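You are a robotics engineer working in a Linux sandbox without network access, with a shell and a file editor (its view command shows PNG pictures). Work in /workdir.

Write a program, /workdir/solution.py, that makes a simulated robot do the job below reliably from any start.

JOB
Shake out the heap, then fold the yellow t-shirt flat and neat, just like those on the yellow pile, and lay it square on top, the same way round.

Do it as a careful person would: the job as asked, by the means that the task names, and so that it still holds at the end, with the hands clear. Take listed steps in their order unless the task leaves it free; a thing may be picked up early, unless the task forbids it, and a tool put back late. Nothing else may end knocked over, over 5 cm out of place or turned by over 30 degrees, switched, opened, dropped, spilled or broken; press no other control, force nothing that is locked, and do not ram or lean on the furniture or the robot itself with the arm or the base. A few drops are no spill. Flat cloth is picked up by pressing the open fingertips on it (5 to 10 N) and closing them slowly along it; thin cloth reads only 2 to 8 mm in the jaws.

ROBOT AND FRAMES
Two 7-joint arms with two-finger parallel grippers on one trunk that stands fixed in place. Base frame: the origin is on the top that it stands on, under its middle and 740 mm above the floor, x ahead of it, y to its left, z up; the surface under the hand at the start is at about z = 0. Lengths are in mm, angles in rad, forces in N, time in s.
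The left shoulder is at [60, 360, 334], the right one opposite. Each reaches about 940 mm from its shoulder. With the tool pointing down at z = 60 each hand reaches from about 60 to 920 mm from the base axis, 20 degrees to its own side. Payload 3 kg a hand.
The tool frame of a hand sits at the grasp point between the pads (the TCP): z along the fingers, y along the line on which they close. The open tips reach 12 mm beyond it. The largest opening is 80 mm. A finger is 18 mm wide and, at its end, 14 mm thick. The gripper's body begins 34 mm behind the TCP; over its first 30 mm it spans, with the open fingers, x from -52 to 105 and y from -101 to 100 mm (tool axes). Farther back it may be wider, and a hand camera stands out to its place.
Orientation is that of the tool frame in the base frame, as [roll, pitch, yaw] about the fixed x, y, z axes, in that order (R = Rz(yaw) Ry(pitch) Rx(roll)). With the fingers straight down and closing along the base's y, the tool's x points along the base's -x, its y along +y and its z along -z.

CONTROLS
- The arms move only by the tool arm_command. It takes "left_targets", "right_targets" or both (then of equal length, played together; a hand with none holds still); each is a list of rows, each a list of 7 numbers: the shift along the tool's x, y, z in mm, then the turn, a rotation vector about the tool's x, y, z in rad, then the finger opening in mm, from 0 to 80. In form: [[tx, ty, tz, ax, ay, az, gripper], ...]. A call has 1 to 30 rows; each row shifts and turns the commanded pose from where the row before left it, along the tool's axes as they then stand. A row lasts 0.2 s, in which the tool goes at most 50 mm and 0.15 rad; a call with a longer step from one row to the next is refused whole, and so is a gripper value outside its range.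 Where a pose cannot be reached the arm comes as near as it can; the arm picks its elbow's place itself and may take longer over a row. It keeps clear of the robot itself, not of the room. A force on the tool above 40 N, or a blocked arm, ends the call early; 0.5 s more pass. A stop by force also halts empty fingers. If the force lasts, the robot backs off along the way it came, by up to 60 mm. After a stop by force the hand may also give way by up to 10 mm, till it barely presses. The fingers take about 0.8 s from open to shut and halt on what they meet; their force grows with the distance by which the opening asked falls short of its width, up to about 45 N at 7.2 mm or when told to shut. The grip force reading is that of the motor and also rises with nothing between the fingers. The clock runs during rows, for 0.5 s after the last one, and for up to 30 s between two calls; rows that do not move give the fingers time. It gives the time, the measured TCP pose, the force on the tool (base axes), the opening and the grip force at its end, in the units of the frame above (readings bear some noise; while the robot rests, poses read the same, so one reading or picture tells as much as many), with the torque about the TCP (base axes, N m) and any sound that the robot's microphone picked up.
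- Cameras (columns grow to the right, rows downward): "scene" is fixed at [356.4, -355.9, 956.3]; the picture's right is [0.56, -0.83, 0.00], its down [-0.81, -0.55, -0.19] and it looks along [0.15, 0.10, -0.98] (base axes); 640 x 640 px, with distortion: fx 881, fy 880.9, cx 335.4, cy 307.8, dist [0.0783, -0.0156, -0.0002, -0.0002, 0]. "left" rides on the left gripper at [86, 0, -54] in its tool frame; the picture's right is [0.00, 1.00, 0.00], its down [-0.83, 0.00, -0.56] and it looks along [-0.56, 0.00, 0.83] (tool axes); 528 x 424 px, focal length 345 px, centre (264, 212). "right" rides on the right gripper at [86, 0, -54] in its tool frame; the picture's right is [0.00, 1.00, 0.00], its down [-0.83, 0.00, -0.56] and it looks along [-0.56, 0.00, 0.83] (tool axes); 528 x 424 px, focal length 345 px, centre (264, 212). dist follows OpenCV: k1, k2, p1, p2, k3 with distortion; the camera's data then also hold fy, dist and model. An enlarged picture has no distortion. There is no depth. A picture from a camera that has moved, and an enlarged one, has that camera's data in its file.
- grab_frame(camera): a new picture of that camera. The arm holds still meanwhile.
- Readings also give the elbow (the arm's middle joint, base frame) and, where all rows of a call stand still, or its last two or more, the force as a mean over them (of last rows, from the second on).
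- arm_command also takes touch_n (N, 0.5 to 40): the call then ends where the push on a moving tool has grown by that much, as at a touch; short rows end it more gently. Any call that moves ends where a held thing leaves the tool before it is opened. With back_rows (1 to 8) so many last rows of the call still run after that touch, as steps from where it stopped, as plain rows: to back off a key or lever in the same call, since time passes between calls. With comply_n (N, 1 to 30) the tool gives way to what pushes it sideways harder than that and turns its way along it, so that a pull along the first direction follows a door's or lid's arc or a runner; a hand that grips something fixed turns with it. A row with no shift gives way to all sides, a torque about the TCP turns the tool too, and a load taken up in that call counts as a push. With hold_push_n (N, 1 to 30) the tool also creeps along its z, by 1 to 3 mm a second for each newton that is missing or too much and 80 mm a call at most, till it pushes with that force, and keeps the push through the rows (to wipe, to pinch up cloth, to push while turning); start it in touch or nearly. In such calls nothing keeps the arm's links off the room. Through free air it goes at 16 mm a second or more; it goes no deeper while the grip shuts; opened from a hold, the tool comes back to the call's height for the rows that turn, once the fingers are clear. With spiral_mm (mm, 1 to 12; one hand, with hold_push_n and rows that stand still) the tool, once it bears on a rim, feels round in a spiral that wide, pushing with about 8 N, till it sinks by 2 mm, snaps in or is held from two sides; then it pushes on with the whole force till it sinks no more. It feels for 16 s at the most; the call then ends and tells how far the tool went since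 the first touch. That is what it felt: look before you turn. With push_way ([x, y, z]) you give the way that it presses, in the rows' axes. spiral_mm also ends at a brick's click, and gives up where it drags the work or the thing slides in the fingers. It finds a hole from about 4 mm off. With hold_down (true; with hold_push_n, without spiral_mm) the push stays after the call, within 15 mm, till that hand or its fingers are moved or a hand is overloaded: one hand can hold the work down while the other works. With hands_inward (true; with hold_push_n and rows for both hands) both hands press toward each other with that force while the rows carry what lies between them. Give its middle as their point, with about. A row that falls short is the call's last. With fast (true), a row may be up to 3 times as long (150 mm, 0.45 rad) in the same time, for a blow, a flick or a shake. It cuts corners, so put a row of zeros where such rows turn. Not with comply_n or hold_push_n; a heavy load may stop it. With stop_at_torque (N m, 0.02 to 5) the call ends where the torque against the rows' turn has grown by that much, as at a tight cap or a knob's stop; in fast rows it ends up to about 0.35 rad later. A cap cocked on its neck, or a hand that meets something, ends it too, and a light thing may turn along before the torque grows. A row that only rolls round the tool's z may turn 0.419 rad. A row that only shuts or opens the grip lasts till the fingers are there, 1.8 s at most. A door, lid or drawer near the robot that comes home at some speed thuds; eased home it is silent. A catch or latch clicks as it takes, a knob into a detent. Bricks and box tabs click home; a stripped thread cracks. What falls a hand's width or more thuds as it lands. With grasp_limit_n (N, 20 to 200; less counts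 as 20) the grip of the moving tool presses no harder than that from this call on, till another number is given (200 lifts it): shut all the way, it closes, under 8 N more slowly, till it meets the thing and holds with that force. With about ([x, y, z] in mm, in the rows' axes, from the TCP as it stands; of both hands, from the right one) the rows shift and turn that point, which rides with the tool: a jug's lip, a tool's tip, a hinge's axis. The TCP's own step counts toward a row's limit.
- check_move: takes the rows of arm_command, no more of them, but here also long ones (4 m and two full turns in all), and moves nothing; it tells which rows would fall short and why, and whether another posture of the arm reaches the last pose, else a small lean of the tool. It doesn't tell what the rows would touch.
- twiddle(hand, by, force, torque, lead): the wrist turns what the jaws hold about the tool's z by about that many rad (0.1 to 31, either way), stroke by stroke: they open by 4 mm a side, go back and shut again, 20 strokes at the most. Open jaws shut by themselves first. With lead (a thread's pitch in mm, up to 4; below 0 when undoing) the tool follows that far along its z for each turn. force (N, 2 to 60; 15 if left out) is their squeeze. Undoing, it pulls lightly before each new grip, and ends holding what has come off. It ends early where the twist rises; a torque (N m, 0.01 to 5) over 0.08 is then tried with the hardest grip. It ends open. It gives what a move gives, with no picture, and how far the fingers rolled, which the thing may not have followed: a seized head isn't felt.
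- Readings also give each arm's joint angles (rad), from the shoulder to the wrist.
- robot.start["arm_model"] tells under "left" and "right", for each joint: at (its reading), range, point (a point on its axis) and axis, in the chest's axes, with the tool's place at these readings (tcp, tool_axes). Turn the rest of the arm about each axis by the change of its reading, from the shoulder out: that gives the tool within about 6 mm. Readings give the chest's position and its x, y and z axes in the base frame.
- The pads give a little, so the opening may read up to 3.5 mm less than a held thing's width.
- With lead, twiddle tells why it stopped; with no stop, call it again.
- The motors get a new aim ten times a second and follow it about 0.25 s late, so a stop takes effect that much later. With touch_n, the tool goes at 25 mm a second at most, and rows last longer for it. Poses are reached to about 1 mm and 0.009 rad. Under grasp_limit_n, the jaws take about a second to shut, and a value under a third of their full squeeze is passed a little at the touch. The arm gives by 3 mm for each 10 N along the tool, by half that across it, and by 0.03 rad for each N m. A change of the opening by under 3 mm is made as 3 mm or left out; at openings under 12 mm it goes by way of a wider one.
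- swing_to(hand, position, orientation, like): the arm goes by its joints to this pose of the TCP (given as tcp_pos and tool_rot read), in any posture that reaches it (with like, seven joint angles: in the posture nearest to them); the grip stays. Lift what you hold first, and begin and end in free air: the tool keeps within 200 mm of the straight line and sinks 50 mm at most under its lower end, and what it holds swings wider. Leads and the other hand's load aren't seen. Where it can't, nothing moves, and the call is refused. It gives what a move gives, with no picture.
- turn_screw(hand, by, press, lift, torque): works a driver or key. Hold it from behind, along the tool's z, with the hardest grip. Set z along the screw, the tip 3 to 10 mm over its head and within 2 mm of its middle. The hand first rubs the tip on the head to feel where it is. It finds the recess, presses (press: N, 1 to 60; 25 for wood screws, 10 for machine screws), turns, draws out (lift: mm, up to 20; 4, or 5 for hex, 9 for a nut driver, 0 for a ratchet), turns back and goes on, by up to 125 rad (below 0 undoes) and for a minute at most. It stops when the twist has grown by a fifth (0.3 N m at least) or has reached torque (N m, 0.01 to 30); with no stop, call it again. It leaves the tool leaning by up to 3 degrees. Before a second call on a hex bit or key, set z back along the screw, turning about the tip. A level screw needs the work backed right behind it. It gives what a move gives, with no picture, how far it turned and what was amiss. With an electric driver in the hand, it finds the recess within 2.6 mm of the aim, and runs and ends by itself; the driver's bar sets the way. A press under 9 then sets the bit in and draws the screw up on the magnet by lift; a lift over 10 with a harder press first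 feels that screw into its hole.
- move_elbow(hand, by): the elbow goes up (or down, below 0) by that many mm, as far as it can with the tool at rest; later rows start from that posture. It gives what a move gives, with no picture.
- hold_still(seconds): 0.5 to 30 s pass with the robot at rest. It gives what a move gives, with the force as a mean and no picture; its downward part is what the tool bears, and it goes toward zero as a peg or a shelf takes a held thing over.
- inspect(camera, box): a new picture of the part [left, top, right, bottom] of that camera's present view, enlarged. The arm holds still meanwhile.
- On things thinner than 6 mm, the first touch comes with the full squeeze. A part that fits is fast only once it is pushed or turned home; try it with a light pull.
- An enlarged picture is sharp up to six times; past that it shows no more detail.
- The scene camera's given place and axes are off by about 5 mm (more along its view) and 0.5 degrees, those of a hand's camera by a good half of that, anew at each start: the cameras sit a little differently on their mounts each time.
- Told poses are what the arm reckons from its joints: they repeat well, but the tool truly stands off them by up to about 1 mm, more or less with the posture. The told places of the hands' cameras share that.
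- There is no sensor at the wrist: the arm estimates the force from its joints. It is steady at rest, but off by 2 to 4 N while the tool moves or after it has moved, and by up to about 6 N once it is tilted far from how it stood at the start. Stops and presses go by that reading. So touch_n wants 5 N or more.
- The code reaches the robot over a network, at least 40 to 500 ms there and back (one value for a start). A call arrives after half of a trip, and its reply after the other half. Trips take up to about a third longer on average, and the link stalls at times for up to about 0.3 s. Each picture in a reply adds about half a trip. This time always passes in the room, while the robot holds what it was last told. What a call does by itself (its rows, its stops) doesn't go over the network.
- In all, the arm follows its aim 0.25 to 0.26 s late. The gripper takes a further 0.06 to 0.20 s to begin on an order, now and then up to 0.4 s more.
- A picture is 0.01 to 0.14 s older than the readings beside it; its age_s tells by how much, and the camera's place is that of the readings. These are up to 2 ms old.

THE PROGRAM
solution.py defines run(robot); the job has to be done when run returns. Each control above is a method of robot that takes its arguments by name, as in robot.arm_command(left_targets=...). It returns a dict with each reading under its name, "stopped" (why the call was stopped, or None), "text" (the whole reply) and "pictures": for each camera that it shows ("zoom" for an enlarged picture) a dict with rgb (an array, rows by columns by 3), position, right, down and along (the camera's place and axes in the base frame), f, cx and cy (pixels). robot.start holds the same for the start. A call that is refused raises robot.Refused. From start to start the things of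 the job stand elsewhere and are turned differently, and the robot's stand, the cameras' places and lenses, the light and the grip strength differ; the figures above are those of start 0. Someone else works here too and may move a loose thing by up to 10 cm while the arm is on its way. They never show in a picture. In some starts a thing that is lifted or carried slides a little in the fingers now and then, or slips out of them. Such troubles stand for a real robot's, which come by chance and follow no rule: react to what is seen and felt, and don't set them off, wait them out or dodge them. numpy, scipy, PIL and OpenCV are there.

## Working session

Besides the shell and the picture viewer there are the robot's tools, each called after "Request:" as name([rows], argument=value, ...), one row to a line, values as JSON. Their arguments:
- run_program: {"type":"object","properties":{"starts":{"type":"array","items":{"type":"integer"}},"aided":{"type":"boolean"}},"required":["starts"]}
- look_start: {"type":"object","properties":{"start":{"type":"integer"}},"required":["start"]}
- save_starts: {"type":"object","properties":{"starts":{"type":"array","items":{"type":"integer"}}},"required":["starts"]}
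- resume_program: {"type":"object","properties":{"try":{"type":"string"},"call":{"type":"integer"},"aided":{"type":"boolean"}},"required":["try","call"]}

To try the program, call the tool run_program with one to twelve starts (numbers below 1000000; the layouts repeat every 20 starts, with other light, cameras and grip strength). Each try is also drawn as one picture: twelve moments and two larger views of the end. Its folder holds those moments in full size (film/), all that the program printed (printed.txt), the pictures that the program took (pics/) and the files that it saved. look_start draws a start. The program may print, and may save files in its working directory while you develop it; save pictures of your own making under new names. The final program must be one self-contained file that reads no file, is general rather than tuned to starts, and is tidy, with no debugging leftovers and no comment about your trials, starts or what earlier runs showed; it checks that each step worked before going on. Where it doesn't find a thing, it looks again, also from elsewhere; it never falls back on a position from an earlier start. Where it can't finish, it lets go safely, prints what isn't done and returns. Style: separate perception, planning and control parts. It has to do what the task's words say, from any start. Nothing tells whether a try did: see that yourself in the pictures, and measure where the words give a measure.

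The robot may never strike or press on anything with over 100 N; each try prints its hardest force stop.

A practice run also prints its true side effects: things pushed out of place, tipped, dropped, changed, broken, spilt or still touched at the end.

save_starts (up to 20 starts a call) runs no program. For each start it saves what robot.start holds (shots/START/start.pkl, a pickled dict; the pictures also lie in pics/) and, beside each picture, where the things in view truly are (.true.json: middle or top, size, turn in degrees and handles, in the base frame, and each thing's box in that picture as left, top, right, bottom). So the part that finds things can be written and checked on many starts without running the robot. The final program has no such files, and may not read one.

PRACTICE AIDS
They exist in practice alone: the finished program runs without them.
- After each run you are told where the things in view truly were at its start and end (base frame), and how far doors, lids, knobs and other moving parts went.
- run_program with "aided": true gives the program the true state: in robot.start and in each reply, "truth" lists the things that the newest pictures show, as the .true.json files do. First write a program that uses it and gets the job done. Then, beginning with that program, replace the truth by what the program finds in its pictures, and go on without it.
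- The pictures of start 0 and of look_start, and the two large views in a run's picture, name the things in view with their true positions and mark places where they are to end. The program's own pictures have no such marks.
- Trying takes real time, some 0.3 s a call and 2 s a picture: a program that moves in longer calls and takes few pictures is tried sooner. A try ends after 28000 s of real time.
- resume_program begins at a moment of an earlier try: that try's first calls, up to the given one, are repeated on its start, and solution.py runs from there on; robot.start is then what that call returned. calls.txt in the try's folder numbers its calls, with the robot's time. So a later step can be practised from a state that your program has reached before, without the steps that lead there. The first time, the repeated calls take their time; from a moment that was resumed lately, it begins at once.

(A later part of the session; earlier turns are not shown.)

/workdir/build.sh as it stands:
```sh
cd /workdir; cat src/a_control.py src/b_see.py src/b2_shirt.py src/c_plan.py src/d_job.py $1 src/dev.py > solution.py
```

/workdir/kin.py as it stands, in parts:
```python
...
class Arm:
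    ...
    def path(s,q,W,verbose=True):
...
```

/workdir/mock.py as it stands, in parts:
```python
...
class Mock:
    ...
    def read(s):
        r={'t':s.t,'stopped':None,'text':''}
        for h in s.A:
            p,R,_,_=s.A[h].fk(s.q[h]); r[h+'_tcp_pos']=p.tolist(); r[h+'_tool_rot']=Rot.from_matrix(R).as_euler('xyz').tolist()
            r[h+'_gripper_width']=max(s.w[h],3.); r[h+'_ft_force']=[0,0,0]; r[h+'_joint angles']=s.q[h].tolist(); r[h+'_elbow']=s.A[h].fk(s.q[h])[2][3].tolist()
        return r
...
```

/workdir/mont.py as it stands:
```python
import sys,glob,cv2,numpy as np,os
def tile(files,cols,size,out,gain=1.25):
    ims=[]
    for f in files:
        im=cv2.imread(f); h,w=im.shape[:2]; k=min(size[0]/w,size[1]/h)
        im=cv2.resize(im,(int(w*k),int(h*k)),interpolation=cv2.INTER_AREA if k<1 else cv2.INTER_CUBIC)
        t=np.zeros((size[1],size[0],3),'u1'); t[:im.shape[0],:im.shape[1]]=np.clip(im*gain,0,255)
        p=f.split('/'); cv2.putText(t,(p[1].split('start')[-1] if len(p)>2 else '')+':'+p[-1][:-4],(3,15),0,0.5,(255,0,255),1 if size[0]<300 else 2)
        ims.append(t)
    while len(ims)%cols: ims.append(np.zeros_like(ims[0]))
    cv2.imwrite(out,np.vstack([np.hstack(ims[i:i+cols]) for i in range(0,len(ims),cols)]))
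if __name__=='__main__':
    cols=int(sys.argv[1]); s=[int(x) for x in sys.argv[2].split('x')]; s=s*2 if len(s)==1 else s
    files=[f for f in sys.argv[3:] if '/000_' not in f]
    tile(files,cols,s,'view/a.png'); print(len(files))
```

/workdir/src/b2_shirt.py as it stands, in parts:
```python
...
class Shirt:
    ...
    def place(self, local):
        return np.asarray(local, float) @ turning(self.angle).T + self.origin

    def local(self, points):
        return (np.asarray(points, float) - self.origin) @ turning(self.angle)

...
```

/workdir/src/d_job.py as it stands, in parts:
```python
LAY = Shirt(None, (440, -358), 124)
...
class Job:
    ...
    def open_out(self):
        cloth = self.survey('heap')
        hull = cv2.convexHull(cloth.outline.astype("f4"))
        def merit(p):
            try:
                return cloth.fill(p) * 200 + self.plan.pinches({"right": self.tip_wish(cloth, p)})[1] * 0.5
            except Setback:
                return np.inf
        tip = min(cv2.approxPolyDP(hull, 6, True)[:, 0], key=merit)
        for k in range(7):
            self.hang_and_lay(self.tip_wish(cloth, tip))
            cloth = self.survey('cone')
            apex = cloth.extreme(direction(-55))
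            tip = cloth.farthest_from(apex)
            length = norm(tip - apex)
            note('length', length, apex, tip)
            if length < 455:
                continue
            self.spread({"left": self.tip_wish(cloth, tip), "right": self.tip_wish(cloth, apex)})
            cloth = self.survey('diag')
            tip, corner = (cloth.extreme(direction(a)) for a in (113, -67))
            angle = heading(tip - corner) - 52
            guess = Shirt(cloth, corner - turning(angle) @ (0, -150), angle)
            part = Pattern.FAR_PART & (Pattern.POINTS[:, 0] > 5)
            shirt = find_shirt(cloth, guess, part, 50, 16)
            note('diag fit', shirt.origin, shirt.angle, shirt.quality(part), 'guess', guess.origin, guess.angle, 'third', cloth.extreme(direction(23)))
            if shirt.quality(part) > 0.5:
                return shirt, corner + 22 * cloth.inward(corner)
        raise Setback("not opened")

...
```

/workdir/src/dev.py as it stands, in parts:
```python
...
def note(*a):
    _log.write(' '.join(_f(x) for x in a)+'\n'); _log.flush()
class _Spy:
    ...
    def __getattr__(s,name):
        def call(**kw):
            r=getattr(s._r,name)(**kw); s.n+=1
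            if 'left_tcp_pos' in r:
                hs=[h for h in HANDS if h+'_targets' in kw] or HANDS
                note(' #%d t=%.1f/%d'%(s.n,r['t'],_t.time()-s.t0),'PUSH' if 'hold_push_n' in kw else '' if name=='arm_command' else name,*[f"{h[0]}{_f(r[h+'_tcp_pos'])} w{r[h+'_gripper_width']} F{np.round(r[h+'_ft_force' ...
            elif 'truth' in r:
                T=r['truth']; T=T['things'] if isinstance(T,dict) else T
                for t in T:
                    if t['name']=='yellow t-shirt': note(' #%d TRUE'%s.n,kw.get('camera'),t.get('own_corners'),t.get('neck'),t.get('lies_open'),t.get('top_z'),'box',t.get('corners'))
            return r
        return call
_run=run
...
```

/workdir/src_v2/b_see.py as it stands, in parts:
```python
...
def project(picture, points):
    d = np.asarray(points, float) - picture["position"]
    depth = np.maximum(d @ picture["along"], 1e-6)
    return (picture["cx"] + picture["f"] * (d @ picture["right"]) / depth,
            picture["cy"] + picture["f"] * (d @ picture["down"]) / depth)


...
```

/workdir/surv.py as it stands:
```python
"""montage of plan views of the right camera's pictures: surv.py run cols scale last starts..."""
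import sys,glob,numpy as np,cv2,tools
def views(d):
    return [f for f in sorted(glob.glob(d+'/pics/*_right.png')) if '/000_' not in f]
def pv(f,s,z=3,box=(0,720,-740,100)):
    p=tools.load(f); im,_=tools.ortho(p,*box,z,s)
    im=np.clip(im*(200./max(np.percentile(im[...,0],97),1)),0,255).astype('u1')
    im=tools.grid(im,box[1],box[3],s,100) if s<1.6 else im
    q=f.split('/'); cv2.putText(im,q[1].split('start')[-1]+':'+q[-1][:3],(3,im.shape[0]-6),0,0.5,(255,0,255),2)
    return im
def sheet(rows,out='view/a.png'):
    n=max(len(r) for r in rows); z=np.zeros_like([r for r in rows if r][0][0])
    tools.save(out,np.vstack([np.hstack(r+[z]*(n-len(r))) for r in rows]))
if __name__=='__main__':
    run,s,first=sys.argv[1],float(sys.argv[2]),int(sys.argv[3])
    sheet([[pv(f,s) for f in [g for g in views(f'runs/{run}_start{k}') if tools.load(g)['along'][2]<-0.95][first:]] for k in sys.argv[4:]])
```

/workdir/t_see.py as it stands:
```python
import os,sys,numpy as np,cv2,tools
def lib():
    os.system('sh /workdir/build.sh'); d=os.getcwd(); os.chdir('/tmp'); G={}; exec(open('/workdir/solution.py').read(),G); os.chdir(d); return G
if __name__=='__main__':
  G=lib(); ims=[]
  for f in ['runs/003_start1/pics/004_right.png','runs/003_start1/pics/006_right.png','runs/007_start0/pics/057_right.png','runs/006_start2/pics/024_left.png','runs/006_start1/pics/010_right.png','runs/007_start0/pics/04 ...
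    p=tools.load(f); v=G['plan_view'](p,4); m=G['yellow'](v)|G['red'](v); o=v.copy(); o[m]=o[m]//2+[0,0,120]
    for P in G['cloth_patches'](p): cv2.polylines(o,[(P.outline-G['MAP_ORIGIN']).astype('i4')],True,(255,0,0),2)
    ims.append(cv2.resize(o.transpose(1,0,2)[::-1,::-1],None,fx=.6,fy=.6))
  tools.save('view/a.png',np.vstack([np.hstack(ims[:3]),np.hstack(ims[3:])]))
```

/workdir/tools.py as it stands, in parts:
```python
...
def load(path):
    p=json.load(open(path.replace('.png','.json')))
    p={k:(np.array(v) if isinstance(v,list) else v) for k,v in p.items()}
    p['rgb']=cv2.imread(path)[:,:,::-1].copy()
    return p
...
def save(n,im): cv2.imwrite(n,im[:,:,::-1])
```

```bash
cd /workdir; for k in 0 1 2 3 4 5 6 7 8 9 10 11; do echo "== $k"; grep -v "^ #\|^  plan\|^grips" runs/015_start$k/log.txt | grep -v "^pile\|^variant\|^look heap" | sed 's/^look //; s/ guess.*//' | cut -c1-130 | tr '\n' '|' | cut -c1-1700; echo; done
```

```text
== 0
cone area 55061 red 0|length 417 [581 -449] [269 -173]|cone area 60559 red 0|length 447 [576 -439] [324 -70]|cone area 62287 red 0|length 496 [571 -441] [215 -96]|diag area 100610 red 0|diag fit [216 -394] 57 0.48|cone area 68749 red 0|length 514 [563 -455] [271 -32]|diag area 92051 red 1625|diag fit [300 -385] 71 0.35|SETBACK stopped in row 5 (right hand): the force on the tool passed its limit at 40 N (the readings are from after the stop); th|cone area 65043 red 0|length 523 [564 -451] [235 -45]|diag area 88023 red 0|diag fit [229 -407] 70 0.89|line {left:-86 right:124} 375|line area 118496 red 46|fit [413 -350] 123 0.67 face up True|line {left:-71 right:-56} 381|line area 113903 red 0|fit [447 -332] 129 0.63 face up False|near edge [131 115 88 97 101]|strip area 79400 red 0|strip [[-93 119] [-88 107] [-85 98] [-90 86]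 [-93 77]] -40 414|SETBACK stopped in row 22 (left hand): the force on the tool passed its limit at 40 N (the readings are from after the stop); th|

== 1
cone area 48852 red 248|length 443 [580 -439] [313 -85]|cone area 58699 red 660|length 487 [572 -451] [362 -12.00]|diag area 86714 red 0|diag fit [235 -424] 77 0.81|line {left:-56 right:124} 365|line area 101091 red 128|fit [366 -390] 115 0.75 face up True|line {left:-56 right:-56} 377|line area 105432 red 0|fit [439 -356] 126 0.67 face up False|near edge [113 110 104 103 100]|strip area 72652 red 0|strip [[-87 101] [-84 99] [-79 97] [-80 94] [-87 87]] -9.10 421|packet area 39974 red 0|packet 225 196|carry 90 60 end [139 -612] 94|

== 2
cone area 58269 red 0|length 493 [579 -442] [298 -37]|diag area 93741 red 1773|diag fit [289 -400] 71 0.33|cone area 60091 red 0|length 512 [560 -456] [189 -103]|diag area 86771 red 0|diag fit [223 -405] 76 0.61|line {left:-56 right:124} 387|line area 116993 red 159|fit [419 -335] 125 0.63 face up True|SETBACK stopped in row 15 (left hand): the force on the tool passed its limit at 40 N (the readings are from after the stop); th|cone area 54830 red 399|length 479 [571 -440] [250 -84]|diag area 85379 red 1894|diag fit [219 -397] 74 0.62|line {left:-56 right:124} 375|line area 114716 red 0|fit [388 -383] 117 0.68 face up False|line {left:-56 right:-56} 379|line area 109567 red 0|fit [418 -340] 125 0.66 face up True|line {left:-86 right:-56} 378|line area 107941 red 0|fit [424 -354] 127 0.63 face up False|near edge [100 96 95 91 85]|strip area 73861 red 0|strip [[-101 86] [-96 86] [-89 87] [-90 84] [-91 79]] -24 407|packet area 42605 red 0|packet 235 201|carry -90 30 end [137 -589] -83|

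== 3
cone area 48722 red 0|length 431 [576 -454] [357 -83]|cone area 59154 red 959|length 457 [573 -458] [266 -119]|diag area 80472 red 1485|diag fit [203 -414] 70 0.46|cone area 49714 red 101|length 468 [562 -472] [234 -138]|SETBACK nothing in the right hand|SETBACK nothing in the right hand|

== 4
cone area 43513 red 0|length 413 [580 -442] [296 -142]|cone area 51641 red 0|length 429 [600 -439] [291 -142]|cone area 62281 red 1822|length 453 [588 -447] [462 -12.00]|cone area 61680 red 0|length 466 [559 -443] [245 -98]|diag area 96050 red 0|diag fit [187 -322] 48 0.38|SETBACK stopped in row 5 (right hand): the force on the tool passed its limit at 40 N (the readings are from after the stop); th|cone area 51629 red 0|length 484 [566 -444] [296 -42]|diag area 100401 red 0|diag fit [181 -374] 45 0.53|line {left:-41 right:124} 313|line area 85938 red 0|fit [408 -330] 136 0.27 face up True|SETBACK not flat|

== 5
cone area 55302 red 0|length 475 [579 -447] [278 -79]|SETBACK stopped in row 5 (left hand): the force on the tool passed its limit at 40 N (the readings are from after the stop); the|cone area 55856 red 0|length 472 [557 -449] [332 -34]|diag area 97727 red 0|diag fit [196 -413] 65 0.31|cone area 58192 red 0|length 499 [558 -460] [218 -95]|diag area 98323 red 1881|diag fit [223 -393] 62 0.75|line {left:-86 right:124} 366|line area 101197 red 0|fit [349 -407] 112 0.68 face up False|line {left:-56 right:-56} 384|line area 115862 red 0|fit [440 -319] 128 0.62 face up True|SETBACK no way to reach [[283.0, 30.0], [523.0, -276.0]]|

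== 6
cone area 53927 red 0|length 503 [576 -443] [195 -114]|diag area 95600 red 1652|diag fit [191 -391] 43 0.33|cone area 58014 red 578|length 517 [574 -439] [311 6.00]|SETBACK no room for the arms|cone area 57454 red 0|length 479 [585 -442] [302 -56]|diag area 61589 red 0|diag fit [198 -415] 68 0.29|cone area 57156 red 0|length 497 [577 -442] [229 -87]|diag area 79695 red 1583|diag fit [258 -394] 61 0.35|cone area 60339 red 0|length 522 [564 -450] [234 -46]|diag area 92161 red 0|diag fit [219 -391] 60 0.86|line {left:-86 right:124} 357|line area 105167 red 81|fit [429 -345] 126 0.63 face up True|line {left:-86 right:-56} 359|line area 120114 red 0|fit [483 -304] 136 0.53 face up False|near edge [160 141 122 108 99]|strip area 91187 red 0|strip [[-103 140] [-101 129] [-97 114] [-98 102] [-96 90]] -39 405|SETBACK the left hand fell short|

== 7
cone area 59019 red 0|length 446 [577 -440] [334 -66]|cone area 57435 red 387|length 472 [564 -437] [219 -115]|diag area 82957 red 1770|diag fit [190 -418] 57 0.52|line {left:-56 right:109} 305|line area 115700 red 0|fit [449 -392] 119 0.57 face up False|line {left:-56 right:-56} 354|line area 88177 red 0|fit [431 -366] 129 0.61 face up True|line {left:-56 right:-56} 362|line area 115224 red 0|fit [431 -359] 115 0.52 face up False|near edge [103 109 117 132 151]|strip area 80318 red 0|strip [[-84 92] [-85 102] [-80 113] [-77 123] [-73 142]] -31 408|SETBACK stopped in row 19 (left hand): the force on the tool passed its limit at 40 N (the readings are from after the stop); th|cone area 37967 red 0|length 275 [554 -430] [318 -288]|cone area 52516 red 3|length 455 [596 -440] [400 -29]|diag area 95916 red 1772|diag fit [203 -386] 57 0.80|line {left:-71 right:124} 332|line area 100199 red 0|fit [412 -400] 119 0.74 face up False|line {left:-56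 right:-56} 382|line area 102198 red 0|fit [428 -351] 126 0.80 face up True|line {left:-86 right:-56} 372|line area 106333 red 0|fit [426 -370] 124 0.70 face up False|near edge [90 93 90 92 92]|strip area 71519 red 0|strip [[-98 78] [-94 81] [-88 83] [-90 82] [-92 82]] -15.98 418|SETBACK stopped in row 16 (left hand): the arm was blocked (arm near the other arm); the commanded pose is now the measured one|

== 8
cone area 53659 red 0|length 487 [577 -450] [341 -24]|diag area 89230 red 1680|diag fit [283 -391] 68 0.34|cone area 55155 red 0|length 504 [563 -442] [183 -111]|diag area 77595 red 0|diag fit [204 -412] 76 0.77|line {left:-56 right:124} 383|line area 112427 red 178|fit [397 -340] 122 0.66 face up True|SETBACK no way to reach [[275.0, 32.0], [474.0, -289.0]]|cone area 65486 red 1906|length 476 [575 -441] [252 -92]|diag area 82997 red 1863|diag fit [194 -434] 70 0.43|cone area 59958 red 543|length 452 [562 -458] [221 -162]|cone area 50272 red 0|length 411 [586 -433] [426 -54]|cone area 64466 red 0|length 510 [569 -446] [244 -53]|diag area 94151 red 0|diag fit [191 -412] 45 0.34|cone area 67738 red 0|length 515 [557 -443] [162 -112]|diag area 102514 red 1783|diag fit [228 -387] 61 0.75|line {left:-86 right:124} 379|line area 117539 red 0|fit [405 -352] 124 0.73 face up False|line {left:-71 right:-56} 382|line area 109546 red 0|fit [424 -344] 126 0.64 face up True|line {left:-71 right:-56} 377|line area 112438 red 0|fit [430 -342] 128 0.65 face up False|near edge [114 107 102 96 91]|strip area 72678 red 0|strip [[-85 98] [-83 95] [-79 91] [-81 87] [-84 81]] -27 409|SETBACK stopped in row 16 (right hand): the arm was blocked (forearm on the other arm); the commanded pose is now the measured o|

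== 9
cone area 55720 red 0|length 435 [575 -441] [284 -117]|cone area 74060 red 1674|length 493 [558 -442] [145 -173]|SETBACK stopped in row 13 (left hand): the arm was blocked (arm near the other arm); the commanded pose is now the measured one|cone area 53147 red 1109|length 463 [575 -441] [211 -155]|diag area 87546 red 1320|diag fit [190 -433] 65 0.52|line {left:-56 right:124} 308|line area 116867 red 0|fit [407 -403] 105 0.62 face up False|line {left:-56 right:-56} 354|line area 100910 red 0|fit [416 -375] 125 0.78 face up True|line {left:-56 right:-56} 374|line area 108258 red 0|fit [427 -368] 124 0.64 face up False|near edge [98 94 94 90 91]|strip area 68977 red 0|strip [[-90 81] [-85 82] [-81 83] [-81 82] [-81 82]] -11.17 423|packet area 37284 red 0|packet 237 184|carry -90 60 end [109 -556] -98|

== 10
cone area 62229 red 0|length 495 [573 -441] [250 -66]|diag area 88521 red 0|diag fit [235 -353] 47 0.37|cone area 63720 red 1104|length 482 [554 -473] [326 -48]|diag area 81734 red 1852|diag fit [207 -418] 73 0.51|line {left:-56 right:124} 345|line area 127570 red 0|fit [416 -381] 110 0.66 face up False|line {left:-56 right:-56} 386|line area 110513 red 0|fit [435 -345] 127 0.72 face up True|line {left:-71 right:-56} 377|line area 111429 red 0|fit [434 -347] 127 0.63 face up False|near edge [111 108 103 96 93]|strip area 73756 red 0|strip [[-87 99] [-84 98] [-81 95] [-82 88] [-82 81]] -30 411|packet area 41043 red 0|packet 246 193|carry 90 60 end [28 -582] 89|

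== 11
cone area 64463 red 0|length 502 [582 -447] [318 -20]|diag area 95537 red 1787|diag fit [284 -392] 69 0.35|cone area 49608 red 0|length 522 [566 -449] [209 -68]|SETBACK nothing in the left hand|cone area 49714 red 0|length 499 [570 -451] [247 -70]|diag area 75082 red 0|diag fit [206 -426] 68 0.59|line {left:-56 right:124} 338|line area 128377 red 1847|fit [422 -375] 108 0.64 face up True|line {left:-56 right:-56} 367|line area 113038 red 0|fit [432 -341] 126 0.65 face up False|near edge [113 106 94 94 98]|strip area 74739 red 0|strip [[-85 98] [-86 94] [-88 87] [-88 83] [-88 85]] -37 409|SETBACK stopped in row 16 (right hand): the arm was blocked; the commanded pose is now the measured one|
```

```bash
cd /workdir && cat > seq.py <<'E'
"""seq.py run names scale starts...: plan views of the surveys with these names"""
import sys,re,surv,tools,numpy as np,cv2
def looks(d):
    out=[];n=0
    for l in open(d+'/log.txt'):
        m=re.match(r' #(\d+)',l)
        if m: n=int(m.group(1))
        if l.startswith('look '): out.append((l.split()[1],n))
    return out
def file(d,n):
    import os
    for k in (n,n+1,n-1):
        f=f'{d}/pics/{k:03d}_right.png'
        if os.path.exists(f): return f
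if __name__=='__main__':
    run,names,s=sys.argv[1],sys.argv[2].split(','),float(sys.argv[3]); last=int(sys.argv[4])
    rows=[]
    for k in sys.argv[5:]:
        d=f'runs/{run}_start{k}'
        rows.append([surv.pv(file(d,n),s,box=(90,650,-500,110)) for name,n in looks(d) if name in names][-last:])
    surv.sheet(rows)
E
python seq.py 015 diag,line,strip,packet 2 5 1 2 9 10
```

```text
Traceback (most recent call last):
  File "/workdir/seq.py", line 20, in <module>
    rows.append([surv.pv(file(d,n),s,box=(90,650,-500,110)) for name,n in looks(d) if name in names][-last:])
                 ~~~~~~~^^^^^^^^^^^^^^^^^^^^^^^^^^^^^^^^^^^
  File "/workdir/surv.py", line 6, in pv
    p=tools.load(f); im,_=tools.ortho(p,*box,z,s)
  File "/workdir/tools.py", line 3, in load
    p=json.load(open(path.replace('.png','.json')))
                     ^^^^^^^^^^^^
AttributeError: 'NoneType' object has no attribute 'replace'
```

View /workdir/view/a.png

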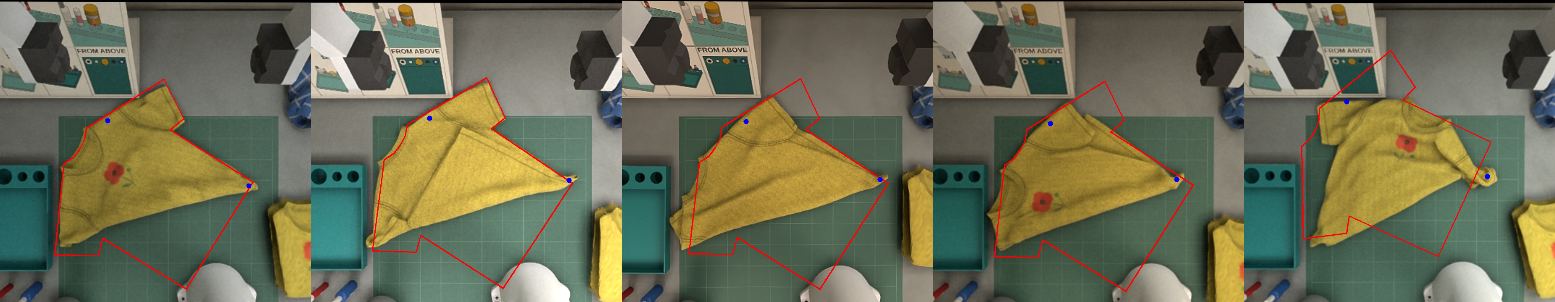

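```bash
cd /workdir && ls runs/015_start1/pics | grep png | tr '\n' ' '; grep -n "look\|TRUE" runs/015_start1/log.txt | cut -c1-60 | head -30; grep grab runs/015_start1/calls.txt | tr '\n' ' '
```

```text
000_left.png 000_right.png 000_scene.png 003_right.png 006_right.png 019_right.png 030_right.png 042_right.png 051_left.png 058_right.png 066_left.png 071_right.png 082_right.png 092_right.png 099_scene.png 101_scene.png 104_right.png 105_scene.png 6: #3 TRUE right [[263 -348 1.00] [313 -328 2.00] [423 -345 
10: #5 TRUE right [[263 -348 1.00] [313 -328 2.00] [423 -345
11:look heap area 28332 red 0
26: #14 TRUE right [[330 -76 2.00] [383 -228 1.00] [582 -414
27:look cone area 48852 red 248
42: #22 TRUE right [[548 -455 7.00] [423 -328 2.00] [336 -36
43:look cone area 58699 red 660
58: #30 TRUE right [[346 -454 9.00] [397 -251 1.00] [151 -24
59:look diag area 86714 red 0
71: #36 TRUE left [[525 -287 219] [511 -289 25] [445 5.00 1.
79: #41 TRUE right [[301 -429 2.00] [467 -334 2.00] [441 -22
80:look line area 101091 red 128
92: #47 TRUE left [[525 -280 2.00] [566 -263 222] [416 32 81
99: #51 TRUE right [[536 -283 2.00] [371 -394 7.00] [307 -42
100:look line area 105432 red 0
115: #59 TRUE right [[476 -324 10.00] [385 -389 7.00] [307 -
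116:look strip area 72652 red 0
130: #67 TRUE right [[227 32 21] [130 -38 8.00] [317 -52 17.
131:look packet area 39974 red 0
142: #73 TRUE scene [[323 -538 81] [311 -623 86] [377 -526 1
145: #75 TRUE scene [[296 -500 40] [297 -619 53] [208 -515 7
150: #78 TRUE right [[296 -500 36] [298 -619 51] [207 -508 6
151: #79 TRUE scene [[296 -500 36] [298 -619 51] [207 -508 6
3 2.9 s grab_frame 5 5.7 s grab_frame 14 31.3 s grab_frame 22 54.9 s grab_frame 30 84.2 s grab_frame 36 109.5 s grab_frame 41 125.9 s grab_frame 47 152.5 s grab_frame 51 160.2 s grab_frame 59 186.8 s grab_frame 67 219.7 s grab_frame 73 234.6 s grab_frame 75 238.8 s grab_frame 78 243.7 s grab_frame 79 243.8 s grab_frame 
```

```bash
cd /workdir && cat > seq.py <<'E'
"""seq.py run names scale last starts...: plan views of the surveys with these names"""
import sys,re,surv,tools,numpy as np,cv2
def looks(d):
    out=[];n=-1;V=surv.views(d)
    for l in open(d+'/log.txt'):
        if re.match(r' #\d+ (TRUE|PIC) right',l): n+=1
        if l.startswith('look ') and n<len(V): out.append((l.split()[1],V[n]))
    return out
if __name__=='__main__':
    run,names,s=sys.argv[1],sys.argv[2].split(','),float(sys.argv[3]); last=int(sys.argv[4])
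    rows=[]
    for k in sys.argv[5:]:
        d=f'runs/{run}_start{k}'
        rows.append([surv.pv(f,s,box=(90,650,-500,110)) for name,f in looks(d) if name in names][-last:])
    surv.sheet(rows)
E
python - <<'E'
s=open('/workdir/src/dev.py').read()
s=s.replace("            return r\n","            elif name=='grab_frame': note(' #%d PIC'%s.n,kw['camera'])\n            return r\n")
open('/workdir/src/dev.py','w').write(s)
E
python seq.py 015 diag,line,strip,packet 2 5 1 2 9 10
```

```text
(no output)
```

View /workdir/view/a.png

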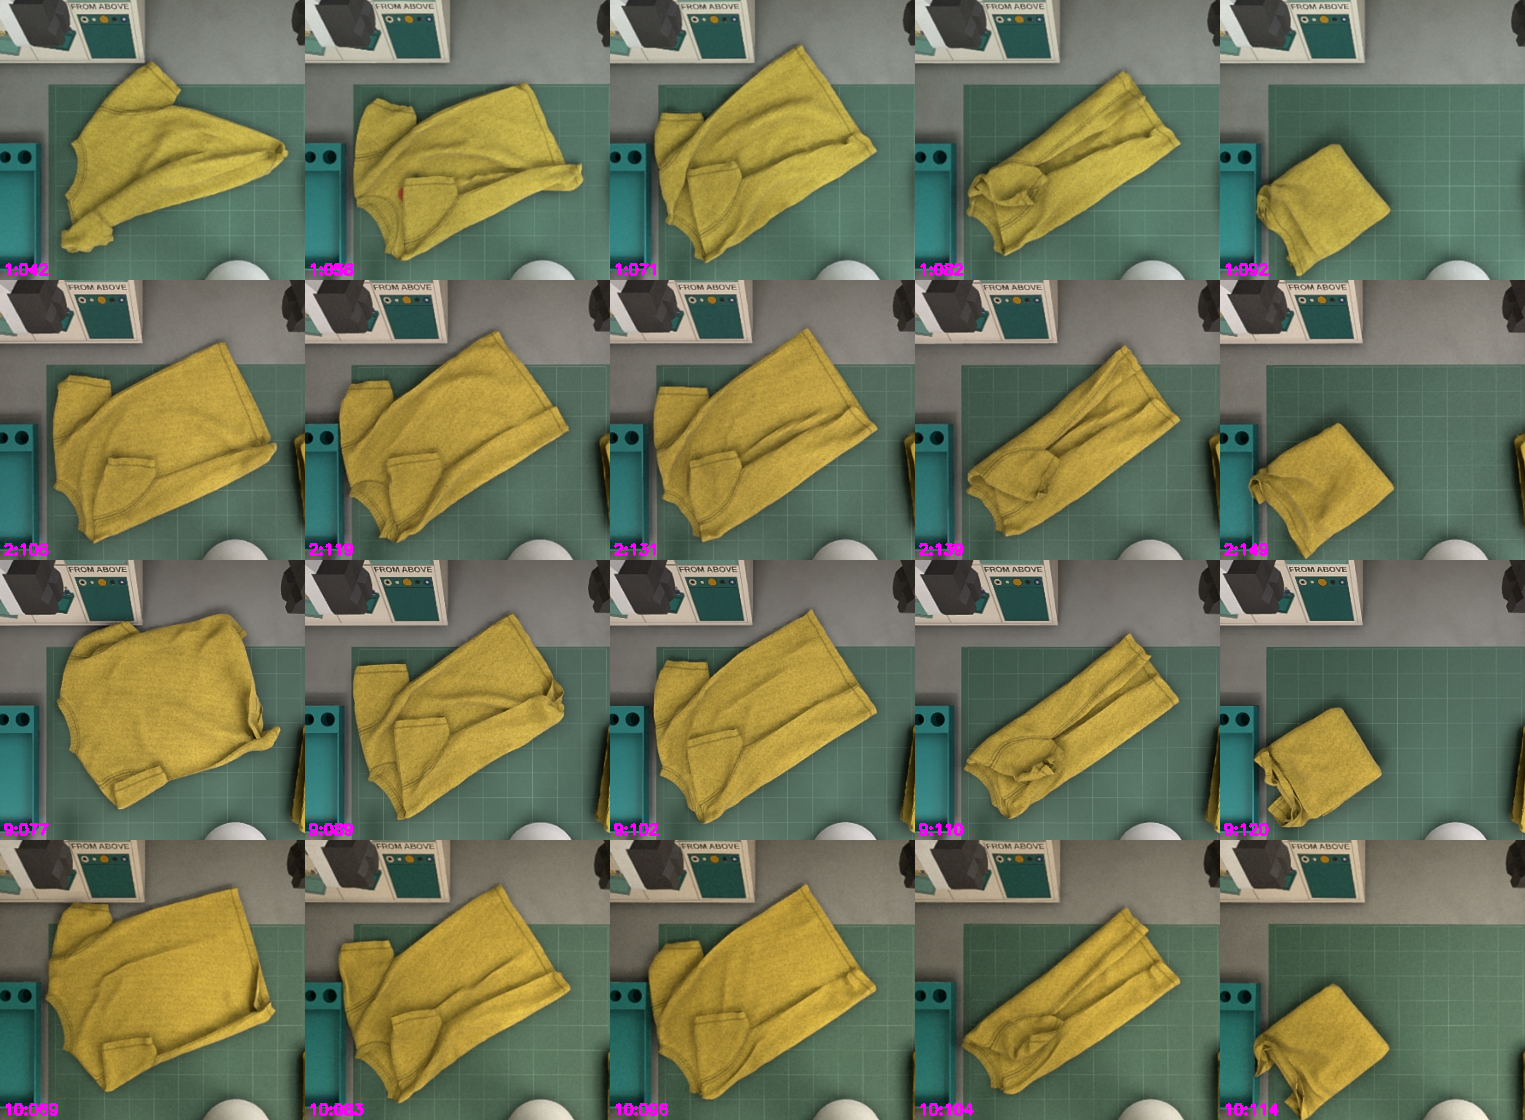

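```bash
cd /workdir && python - <<'E'
import surv,glob,cv2,numpy as np,tools
rows=[[],[]]
for k in (1,2,9,10):
    V=surv.views(f'runs/015_start{k}')
    rows[0].append(surv.pv(V[0],1.0,z=42,box=(-20,400,-760,-380)))
    rows[1].append(surv.pv(V[-1],1.0,z=55,box=(-20,400,-760,-380)))
surv.sheet(rows)
E
ls runs/015_start1/film
```

```text
00_0s.png
01_17s.png
02_31s.png
03_51s.png
04_79s.png
05_102s.png
06_119s.png
07_145s.png
08_176s.png
09_220s.png
10_235s.png
11_244s.png
```

View /workdir/view/a.png

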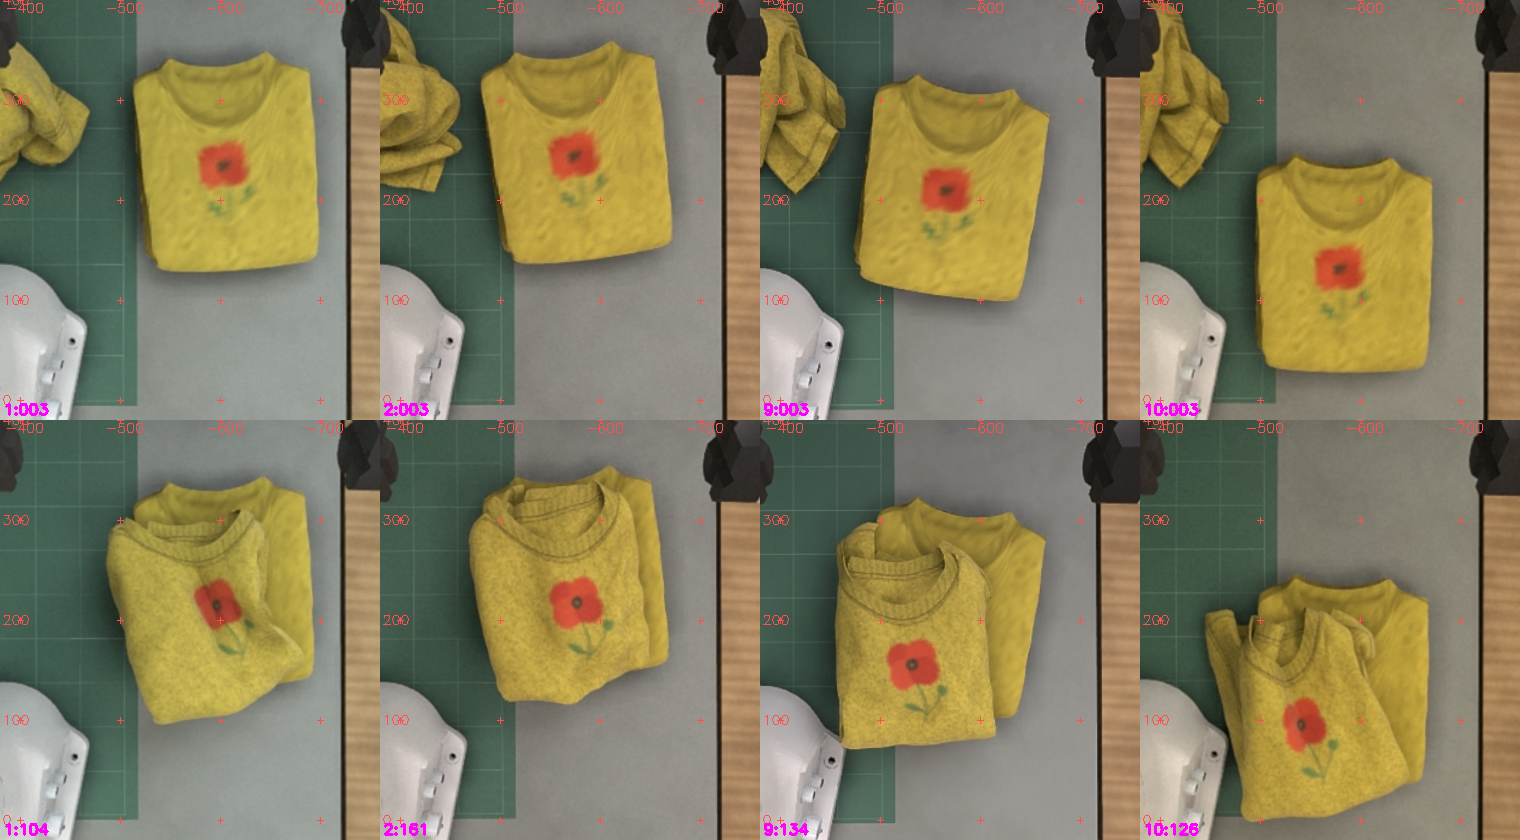

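```bash
cd /workdir && for k in 0 2 3 4 5 6 7 8 9 11; do echo "== $k"; grep -v "TRUE" runs/015_start$k/log.txt | grep -B4 "SETBACK" | grep -v "^look\|^fit\|^--\|^length\|^strip" | sed 's/ t=[0-9./]*//; s/stopped in row/row/; s/(the readings.*//; s/; the commanded.*//; s/\.00//g' | cut -c1-200; done
```

```text
== 0
grips {right:[163 -15.01 14.30 131 0 0]} 17.41
  plan 14 strain [0.01 0 0 0] at 10 lean [0.31]
 #58  r[164 -15.30 19.60] w39.7 F[1, -1, -1] q3=0.2 e[160 -206 604] 
 #59 PUSH r[164 -16 12.60] w39.7 F[0, -1, 0] q3=0.1 e[161 -198 599] row 5 (right hand): the force on the tool passed its limit at 40 N 
SETBACK row 5 (right hand): the force on the tool passed its limit at 40 N 
 #111 PUSH l[509 -304 18] w40.0 F[1, 0, 5] q3=0.0 e[252 98 369] r[368 -399 17.50] w40.0 F[3, 0, 5] q3=-0.2 e[223 -370 617] 
 #112 PUSH l[508 -305 18.20] w4.0 F[-1, 0, 6] q3=0.0 e[252 98 369] r[368 -399 17.80] w4.0 F[1, 0, 5] q3=-0.2 e[223 -369 617] 
  plan 22 strain [0 0.03 0.64 0.31 0 0.15 0.15] at 20 lean [27 31]
 #113  l[240 32 47] w4.0 F[0, 0, 8] q3=0.9 e[248 311 597] r[116 -84 43] w3.7 F[3, 0, -1] q3=0.6 e[156 -249 626] row 22 (left hand): the force on the tool passed its limit at 40 N 
SETBACK row 22 (left hand): the force on the tool passed its limit at 40 N 
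== 2
grips {left:[284 24 14.30 -85 0 0] right:[501 -292 14.30 -55 0 0]} 91
  plan 15 strain [0 0 0.81 0 0 0 0] at 14 lean [0 0]
 #50  l[285 24 38] w39.9 F[-1, -1, -2] q3=0.1 e[173 227 610] r[501 -292 38] w39.9 F[0, -1, 0] q3=0.2 e[251 -355 599] row 15 (left hand): the force on the tool passed its limit at 40 N 
SETBACK row 15 (left hand): the force on the tool passed its limit at 40 N 
== 3
 #38  l[250 -149 21] w39.5 F[0, 2, 0] q3=0.2 e[186 153 553] r[551 -452 22] w39.7 F[0, -1, 0] q3=0.3 e[266 -462 566] 
 #39 PUSH l[250 -149 14.80] w39.5 F[-2, 1, 8] q3=0.2 e[186 149 549] r[552 -454 13.90] w39.9 F[-2, 1, 7] q3=0.3 e[271 -464 560] 
 #40  r[552 -454 15] w0.0 F[-1, -1, 1] q3=0.2 e[274 -450 563] 
 #41 PUSH l[251 -149 14.90] w3.4 F[-2, 2, 6] q3=0.2 e[187 149 549] 
SETBACK nothing in the right hand
  plan 12 strain [0 0 0 0] at 0 lean [0]
 #46  r[548 -452 22] w39.9 F[-1, -2, 2] q3=-0.0 e[278 -409 572] 
 #47 PUSH r[549 -454 15.90] w39.9 F[-1, -1, 2] q3=-0.0 e[283 -410 568] 
 #48 PUSH r[549 -455 13.90] w0.0 F[-2, -2, 8] q3=-0.1 e[284 -410 567] 
SETBACK nothing in the right hand
== 4
grips {right:[181 -35 14.30 143 0 0]} 22
  plan 16 strain [0.09 0 0 0] at 12 lean [3.04]
 #47  r[181 -33 21] w40.0 F[0, 1, 0] q3=0.1 e[147 -208 609] 
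 #48 PUSH r[182 -32 12.80] w40.0 F[1, -1, 0] q3=0.0 e[149 -197 603] row 5 (right hand): the force on the tool passed its limit at 40 N 
SETBACK row 5 (right hand): the force on the tool passed its limit at 40 N 
 #77  l[480 229 421] w80.0 F[3, -1, 0] q3=-0.2 e[33 400 657] r[431 -239 500] w80.0 F[2, 1, -2] q3=0.6 e[93 -323 657] 
 #78 swing_to l[480 229 421] w80.0 F[1, -2, -1] q3=-0.2 e[33 400 657] r[430 -240 500] w80.0 F[2, 2, -1] q3=0.2 e[96 -344 658] 
SETBACK not flat
== 5
grips {left:[287 -97 14.30 -62 0 0] right:[558 -438 16.48 -23 -18 0]} 27
  plan 16 strain [0 0 0 0 0 0.05 0] at 15 lean [0 0]
 #15  l[287 -97 20] w39.9 F[0, 0, -1] q3=0.2 e[197 175 566] r[558 -437 22] w39.9 F[-2, 0, 0] q3=-0.4 e[296 -367 559] 
 #16 PUSH l[287 -97 12.50] w39.9 F[0, -1, 0] q3=0.2 e[199 171 561] r[559 -438 17.80] w39.9 F[-2, 2, 0] q3=-0.4 e[300 -365 556] row 5 (left hand): the force on the tool passed its limit at 40 N 
SETBACK row 5 (left hand): the force on the tool passed its limit at 40 N 
  plan 14 strain [0 0 0 0.18 0 0 0] at 0 lean [0 2.43]
 #73  l[480 230 420] w79.4 F[0, -2, 0] q3=-0.3 e[33 405 656] r[430 -239 500] w80.2 F[-2, -2, 1] q3=0.4 e[94 -333 658] 
SETBACK no way to reach [[283.0, 30.0], [523.0, -276.0]]
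== 6
 #33 PUSH l[314 -14 13.70] w3.7 F[-1, 1, 6] q3=0.1 e[190 192 582] r[559 -429 14.90] w3.9 F[-3, 0, 5] q3=-0.4 e[302 -362 553] 
  plan 15 strain [0 0 0 0 0 0 0] at 0 lean [0 0]
 #34  l[307 49 446] w3.7 F[-2, 0, -1] q3=0.1 e[0.10 419 650] r[492 -393 448] w3.9 F[-1, 0, 2] q3=0.2 e[15 -332 656] 
  plan 16 strain [0 0 0.02 0.31 0 1.72 0] at 15 lean [0.83 5.95]
SETBACK no room for the arms
 #120 PUSH l[549 -261 18] w40.0 F[-2, 0, 6] q3=0.5 e[282 122 362] r[400 -401 16.80] w40.0 F[0, 1, 3] q3=-0.0 e[237 -368 608] 
 #121 PUSH l[550 -261 17.70] w6.0 F[0, 1, 5] q3=0.5 e[283 123 361] r[400 -401 15.80] w3.0 F[-1, 0, 5] q3=-0.0 e[238 -367 608] 
  plan 19 strain [0 0 0.84 0.44 0 1.11 0.30] at 17 lean [21 32]
 #122  l[255 30 55] w5.8 F[-1, -2, 0] q3=0.9 e[235 292 601] r[119 -123 56] w3.0 F[-2, -2, 4] q3=2.0 e[-18.90 -246 630]  right hand out of reach, approached as far as the arm can: row 17 (row 17: the a
SETBACK the left hand fell short
== 7
 #71 PUSH l[495 -343 18.80] w40.1 F[-1, 1, 6] q3=0.6 e[290 128 336] r[376 -396 16.70] w40.1 F[1, 3, 6] q3=-0.2 e[228 -353 614] 
 #72 PUSH l[494 -344 18.90] w4.1 F[-3, -1, 7] q3=0.6 e[290 128 337] r[377 -396 17] w3.7 F[3, 2, 5] q3=-0.2 e[228 -352 614] 
  plan 19 strain [0 0.28 0.60 0.24 0 0 0.61] at 0 lean [28 17.26]
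 #73  l[321 30 48] w3.7 F[-2, 0, 5] q3=0.9 e[282 350 573] r[206 -23 42] w3.7 F[1, 2, -1] q3=0.1 e[148 -228 619] row 19 (left hand): the force on the tool passed its limit at 40 N 
SETBACK row 19 (left hand): the force on the tool passed its limit at 40 N 
 #144 PUSH l[490 -330 17.90] w40.1 F[0, 2, 6] q3=0.3 e[268 109 357] r[372 -398 17] w40.1 F[1, 2, 5] q3=-0.2 e[226 -359 615] 
 #145 PUSH l[489 -330 18.10] w4.1 F[-2, 0, 7] q3=0.3 e[268 109 359] r[372 -398 16.80] w3.4 F[0, 1, 7] q3=-0.2 e[227 -359 615] 
  plan 17 strain [0 0.13 0.10 0.28 0 0 0.37] at 9 lean [25 26]
 #146  l[272 3.20 85] w3.7 F[-2, 0, -2] q3=1.1 e[233 327 609] r[161 -81 83] w3.4 F[0, 1, -1] q3=0.5 e[88 -284 651] row 16 (left hand): the arm was blocked (arm near the other arm)
SETBACK row 16 (left hand): the arm was blocked (arm near the other arm)
== 8
  plan 18 strain [0 0 0 0.26 0 0 0] at 0 lean [0 5.25]
 #48  l[482 231 418] w79.5 F[-1, 1, 2] q3=-0.1 e[25 378 658] r[431 -240 499] w80.0 F[-2, -2, 0] q3=0.4 e[96 -335 658] 
SETBACK no way to reach [[275.0, 32.0], [474.0, -289.0]]
grips {left:[485 -308 16.48 -112 -18 0] right:[370 -398 15.90 38 12 0]} 59
  plan 18 strain [0 0.22 0 0.16 0 0 0] at 17 lean [2.93 2.68]
 #159  l[485 -308 169] w40.0 F[0, 0, 1] q3=0.2 e[251 135 474] r[373 -396 169] w39.8 F[0, -1, 0] q3=-0.3 e[51 -388 659] row 16 (right hand): the arm was blocked (forearm on the other arm)
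SETBACK row 16 (right hand): the arm was blocked (forearm on the other arm)
== 9
grips {left:[165 -176 14.30 -7.56 0 0] right:[544 -427 15.17 -48 -6 0]} 41
  plan 16 strain [0 0 0.20 0 0 0.12 0.42] at 11 lean [6.28 2.01]
 #24  l[187 -162 313] w40.1 F[0, 0, -2] q3=0.5 e[74 290 653] r[543 -427 312] w39.6 F[0, 1, -1] q3=0.1 e[81 -357 660] row 13 (left hand): the arm was blocked (arm near the other arm)
SETBACK row 13 (left hand): the arm was blocked (arm near the other arm)
== 11
 #31  l[223 -81 19.40] w40.0 F[0, 1, 0] q3=0.2 e[176 176 578] r[546 -437 22] w40.0 F[0, 1, 0] q3=-0.5 e[294 -356 562] 
 #32 PUSH l[223 -81 13] w40.0 F[1, 1, 1] q3=0.2 e[177 172 574] r[548 -438 15.70] w40.0 F[1, 3, 5] q3=-0.5 e[301 -351 554] 
 #33  l[223 -81 16] w0.0 F[0, 1, -1] q3=0.2 e[177 174 576] 
 #34 PUSH r[549 -438 15.30] w4.2 F[0, 2, 6] q3=-0.5 e[301 -353 554] 
SETBACK nothing in the left hand
grips {left:[494 -305 16.48 -114 -18 0] right:[374 -396 15.17 36 6 0]} 65
  plan 18 strain [0 0.34 0 0.42 0 0 0] at 16 lean [3.76 4.81]
 #85  l[492 -306 151] w39.8 F[0, 1, -2] q3=0.1 e[245 125 466] r[376 -397 151] w39.8 F[-1, -1, 0] q3=-0.1 e[66 -372 660] row 16 (right hand): the arm was blocked
SETBACK row 16 (right hand): the arm was blocked
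```

```bash
cd /workdir && tail -n 8 runs/015_start8/log.txt | cut -c1-330; tail -n 8 runs/015_start11/log.txt | cut -c1-330; ls runs/015_start8/film; python mont.py 3 520x420 runs/015_start8/film/11_*.png runs/015_start11/film/11_*.png runs/015_start7/film/11_*.png
```

```text
look strip area 72678 red 0
strip [[-85 98] [-83 95] [-79 91] [-81 87] [-84 81]] -27 409
grips {left:[485 -308 16.48 -112 -18.00 0.00] right:[370 -398 15.90 38 12.00 0.00]} 59
  plan 18 strain [0.00 0.22 0.00 0.16 0.00 0.00 0.00] at 17 lean [2.93 2.68]
 #159 t=488.1/2897  l[485 -308 169] w40.0 F[0, 0, 1] q3=0.2 e[251 135 474] r[373 -396 169] w39.8 F[0, -1, 0] q3=-0.3 e[51 -388 659] stopped in row 16 (right hand): the arm was blocked (forearm on the other arm); the commanded pose is now the 
SETBACK stopped in row 16 (right hand): the arm was blocked (forearm on the other arm); the commanded pose is now the measured o
  plan 3 strain [0.00 0.00 0.00 0.00 0.00 0.00 0.05] at 0 lean [0.20 0.24]
 #160 t=490.1/2898  l[484 -309 257] w40.0 F[0, -2, 0] q3=0.3 e[242 148 503] r[372 -396 255] w39.8 F[-1, -1, -1] q3=-0.3 e[-16.90 -400 649] 
look strip area 74739 red 0
strip [[-85 98] [-86 94] [-88 87] [-88 83] [-88 85]] -37 409
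grips {left:[494 -305 16.48 -114 -18.00 0.00] right:[374 -396 15.17 36 6.00 0.00]} 65
  plan 18 strain [0.00 0.34 0.00 0.42 0.00 0.00 0.00] at 16 lean [3.76 4.81]
 #85 t=222.5/1415  l[492 -306 151] w39.8 F[0, 1, -2] q3=0.1 e[245 125 466] r[376 -397 151] w39.8 F[-1, -1, 0] q3=-0.1 e[66 -372 660] stopped in row 16 (right hand): the arm was blocked; the commanded pose is now the measured one
SETBACK stopped in row 16 (right hand): the arm was blocked; the commanded pose is now the measured one
  plan 3 strain [0.00 0.00 0.00 0.02 0.00 0.00 0.00] at 0 lean [0.00 0.00]
 #86 t=223.7/1416  l[492 -306 236] w39.8 F[-1, 1, -2] q3=0.1 e[236 138 496] r[375 -397 235] w39.8 F[0, 1, -2] q3=-0.1 e[-9.20 -374 653] 
00_0s.png
01_33s.png
02_57s.png
03_84s.png
04_109s.png
05_150s.png
06_178s.png
07_228s.png
08_271s.png
09_336s.png
10_398s.png
11_490s.png
3
```

View /workdir/view/a.png

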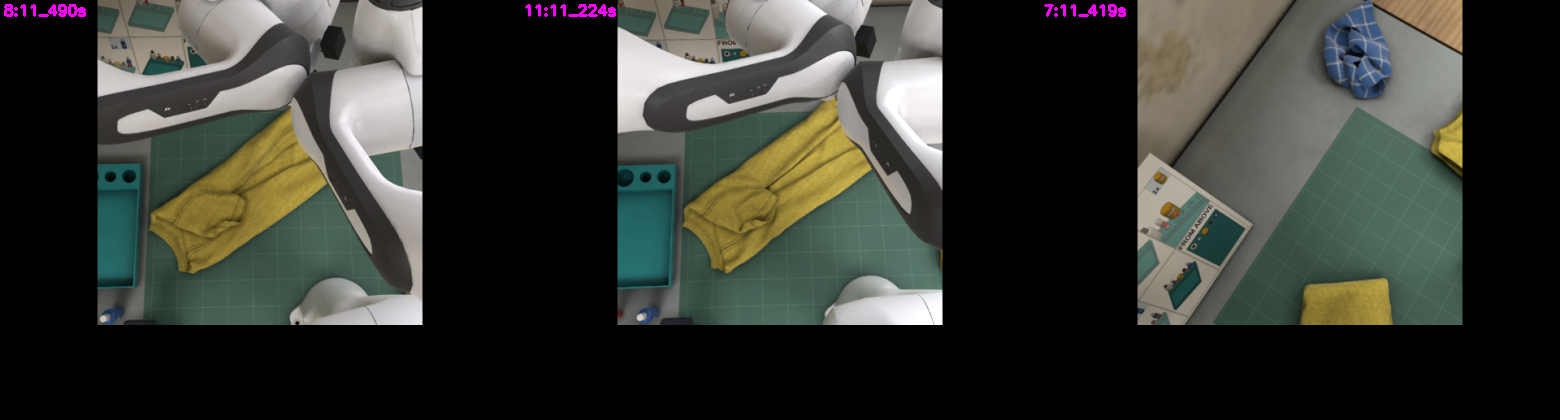

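```bash
cd /workdir && cat > ov.py <<'E'
"""ov.py cols scale run:start:name:index ...: surveys drawn in the LAY frame"""
import sys,numpy as np,cv2,tools,seq
from t_see import lib
G=lib(); L=G['LAY']; P=G['Pattern']
def draw(f,s,fit=True,z=4,A=(-60,460),C=(-290,170)):
    p=tools.load(f); a,c=np.meshgrid(np.arange(A[1],A[0],-s),np.arange(C[0],C[1],s)); xy=L.place(np.dstack([a,c]))
    u,v,_=tools.project(p,np.dstack([xy,np.full(a.shape,z)])); im=cv2.remap(p['rgb'],u.astype('f4'),v.astype('f4'),cv2.INTER_LINEAR)
    im=np.clip(im*(220./np.percentile(im[...,0],97)),0,255).astype('u1')
    px=lambda q:np.column_stack([(A[1]-q[:,0])/s,(q[:,1]-C[0])/s]).round().astype('i4')
    if fit:
        cl=max([q for q in G['cloth_patches'](p) if q.centre[1]>-480],key=lambda q:q.area); sh=G['find_shirt'](cl,L,P.FAR_PART)
        cv2.polylines(im,[px(L.local(sh.place(P.CORNERS)))],True,(255,0,0),1)
    for y in (-92,92): cv2.polylines(im,[px(np.array([(0,y),(400,y)]))],False,(0,80,255),1)
    q=f.split('/'); cv2.putText(im,q[1].split('start')[-1]+':'+q[-1][:3],(3,im.shape[0]-6),0,0.5,(255,0,255),2)
    return im
if __name__=='__main__':
    cols,s=int(sys.argv[1]),float(sys.argv[2]); ims=[]
    for a in sys.argv[3:]:
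        run,k,name,i=a.split(':'); f=[f for n,f in seq.looks(f'runs/{run}_start{k}') if n==name][int(i)]
        ims.append(draw(f,s,name=='line'))
    while len(ims)%cols: ims.append(ims[0]*0)
    tools.save('view/a.png',np.vstack([np.hstack(ims[i:i+cols]) for i in range(0,len(ims),cols)]))
E
python ov.py 4 1.35 015:{1,2,9,10,0,7,8,11}:line:-1 015:{0,7,8,11}:strip:-1
```

```text
(no output)
```

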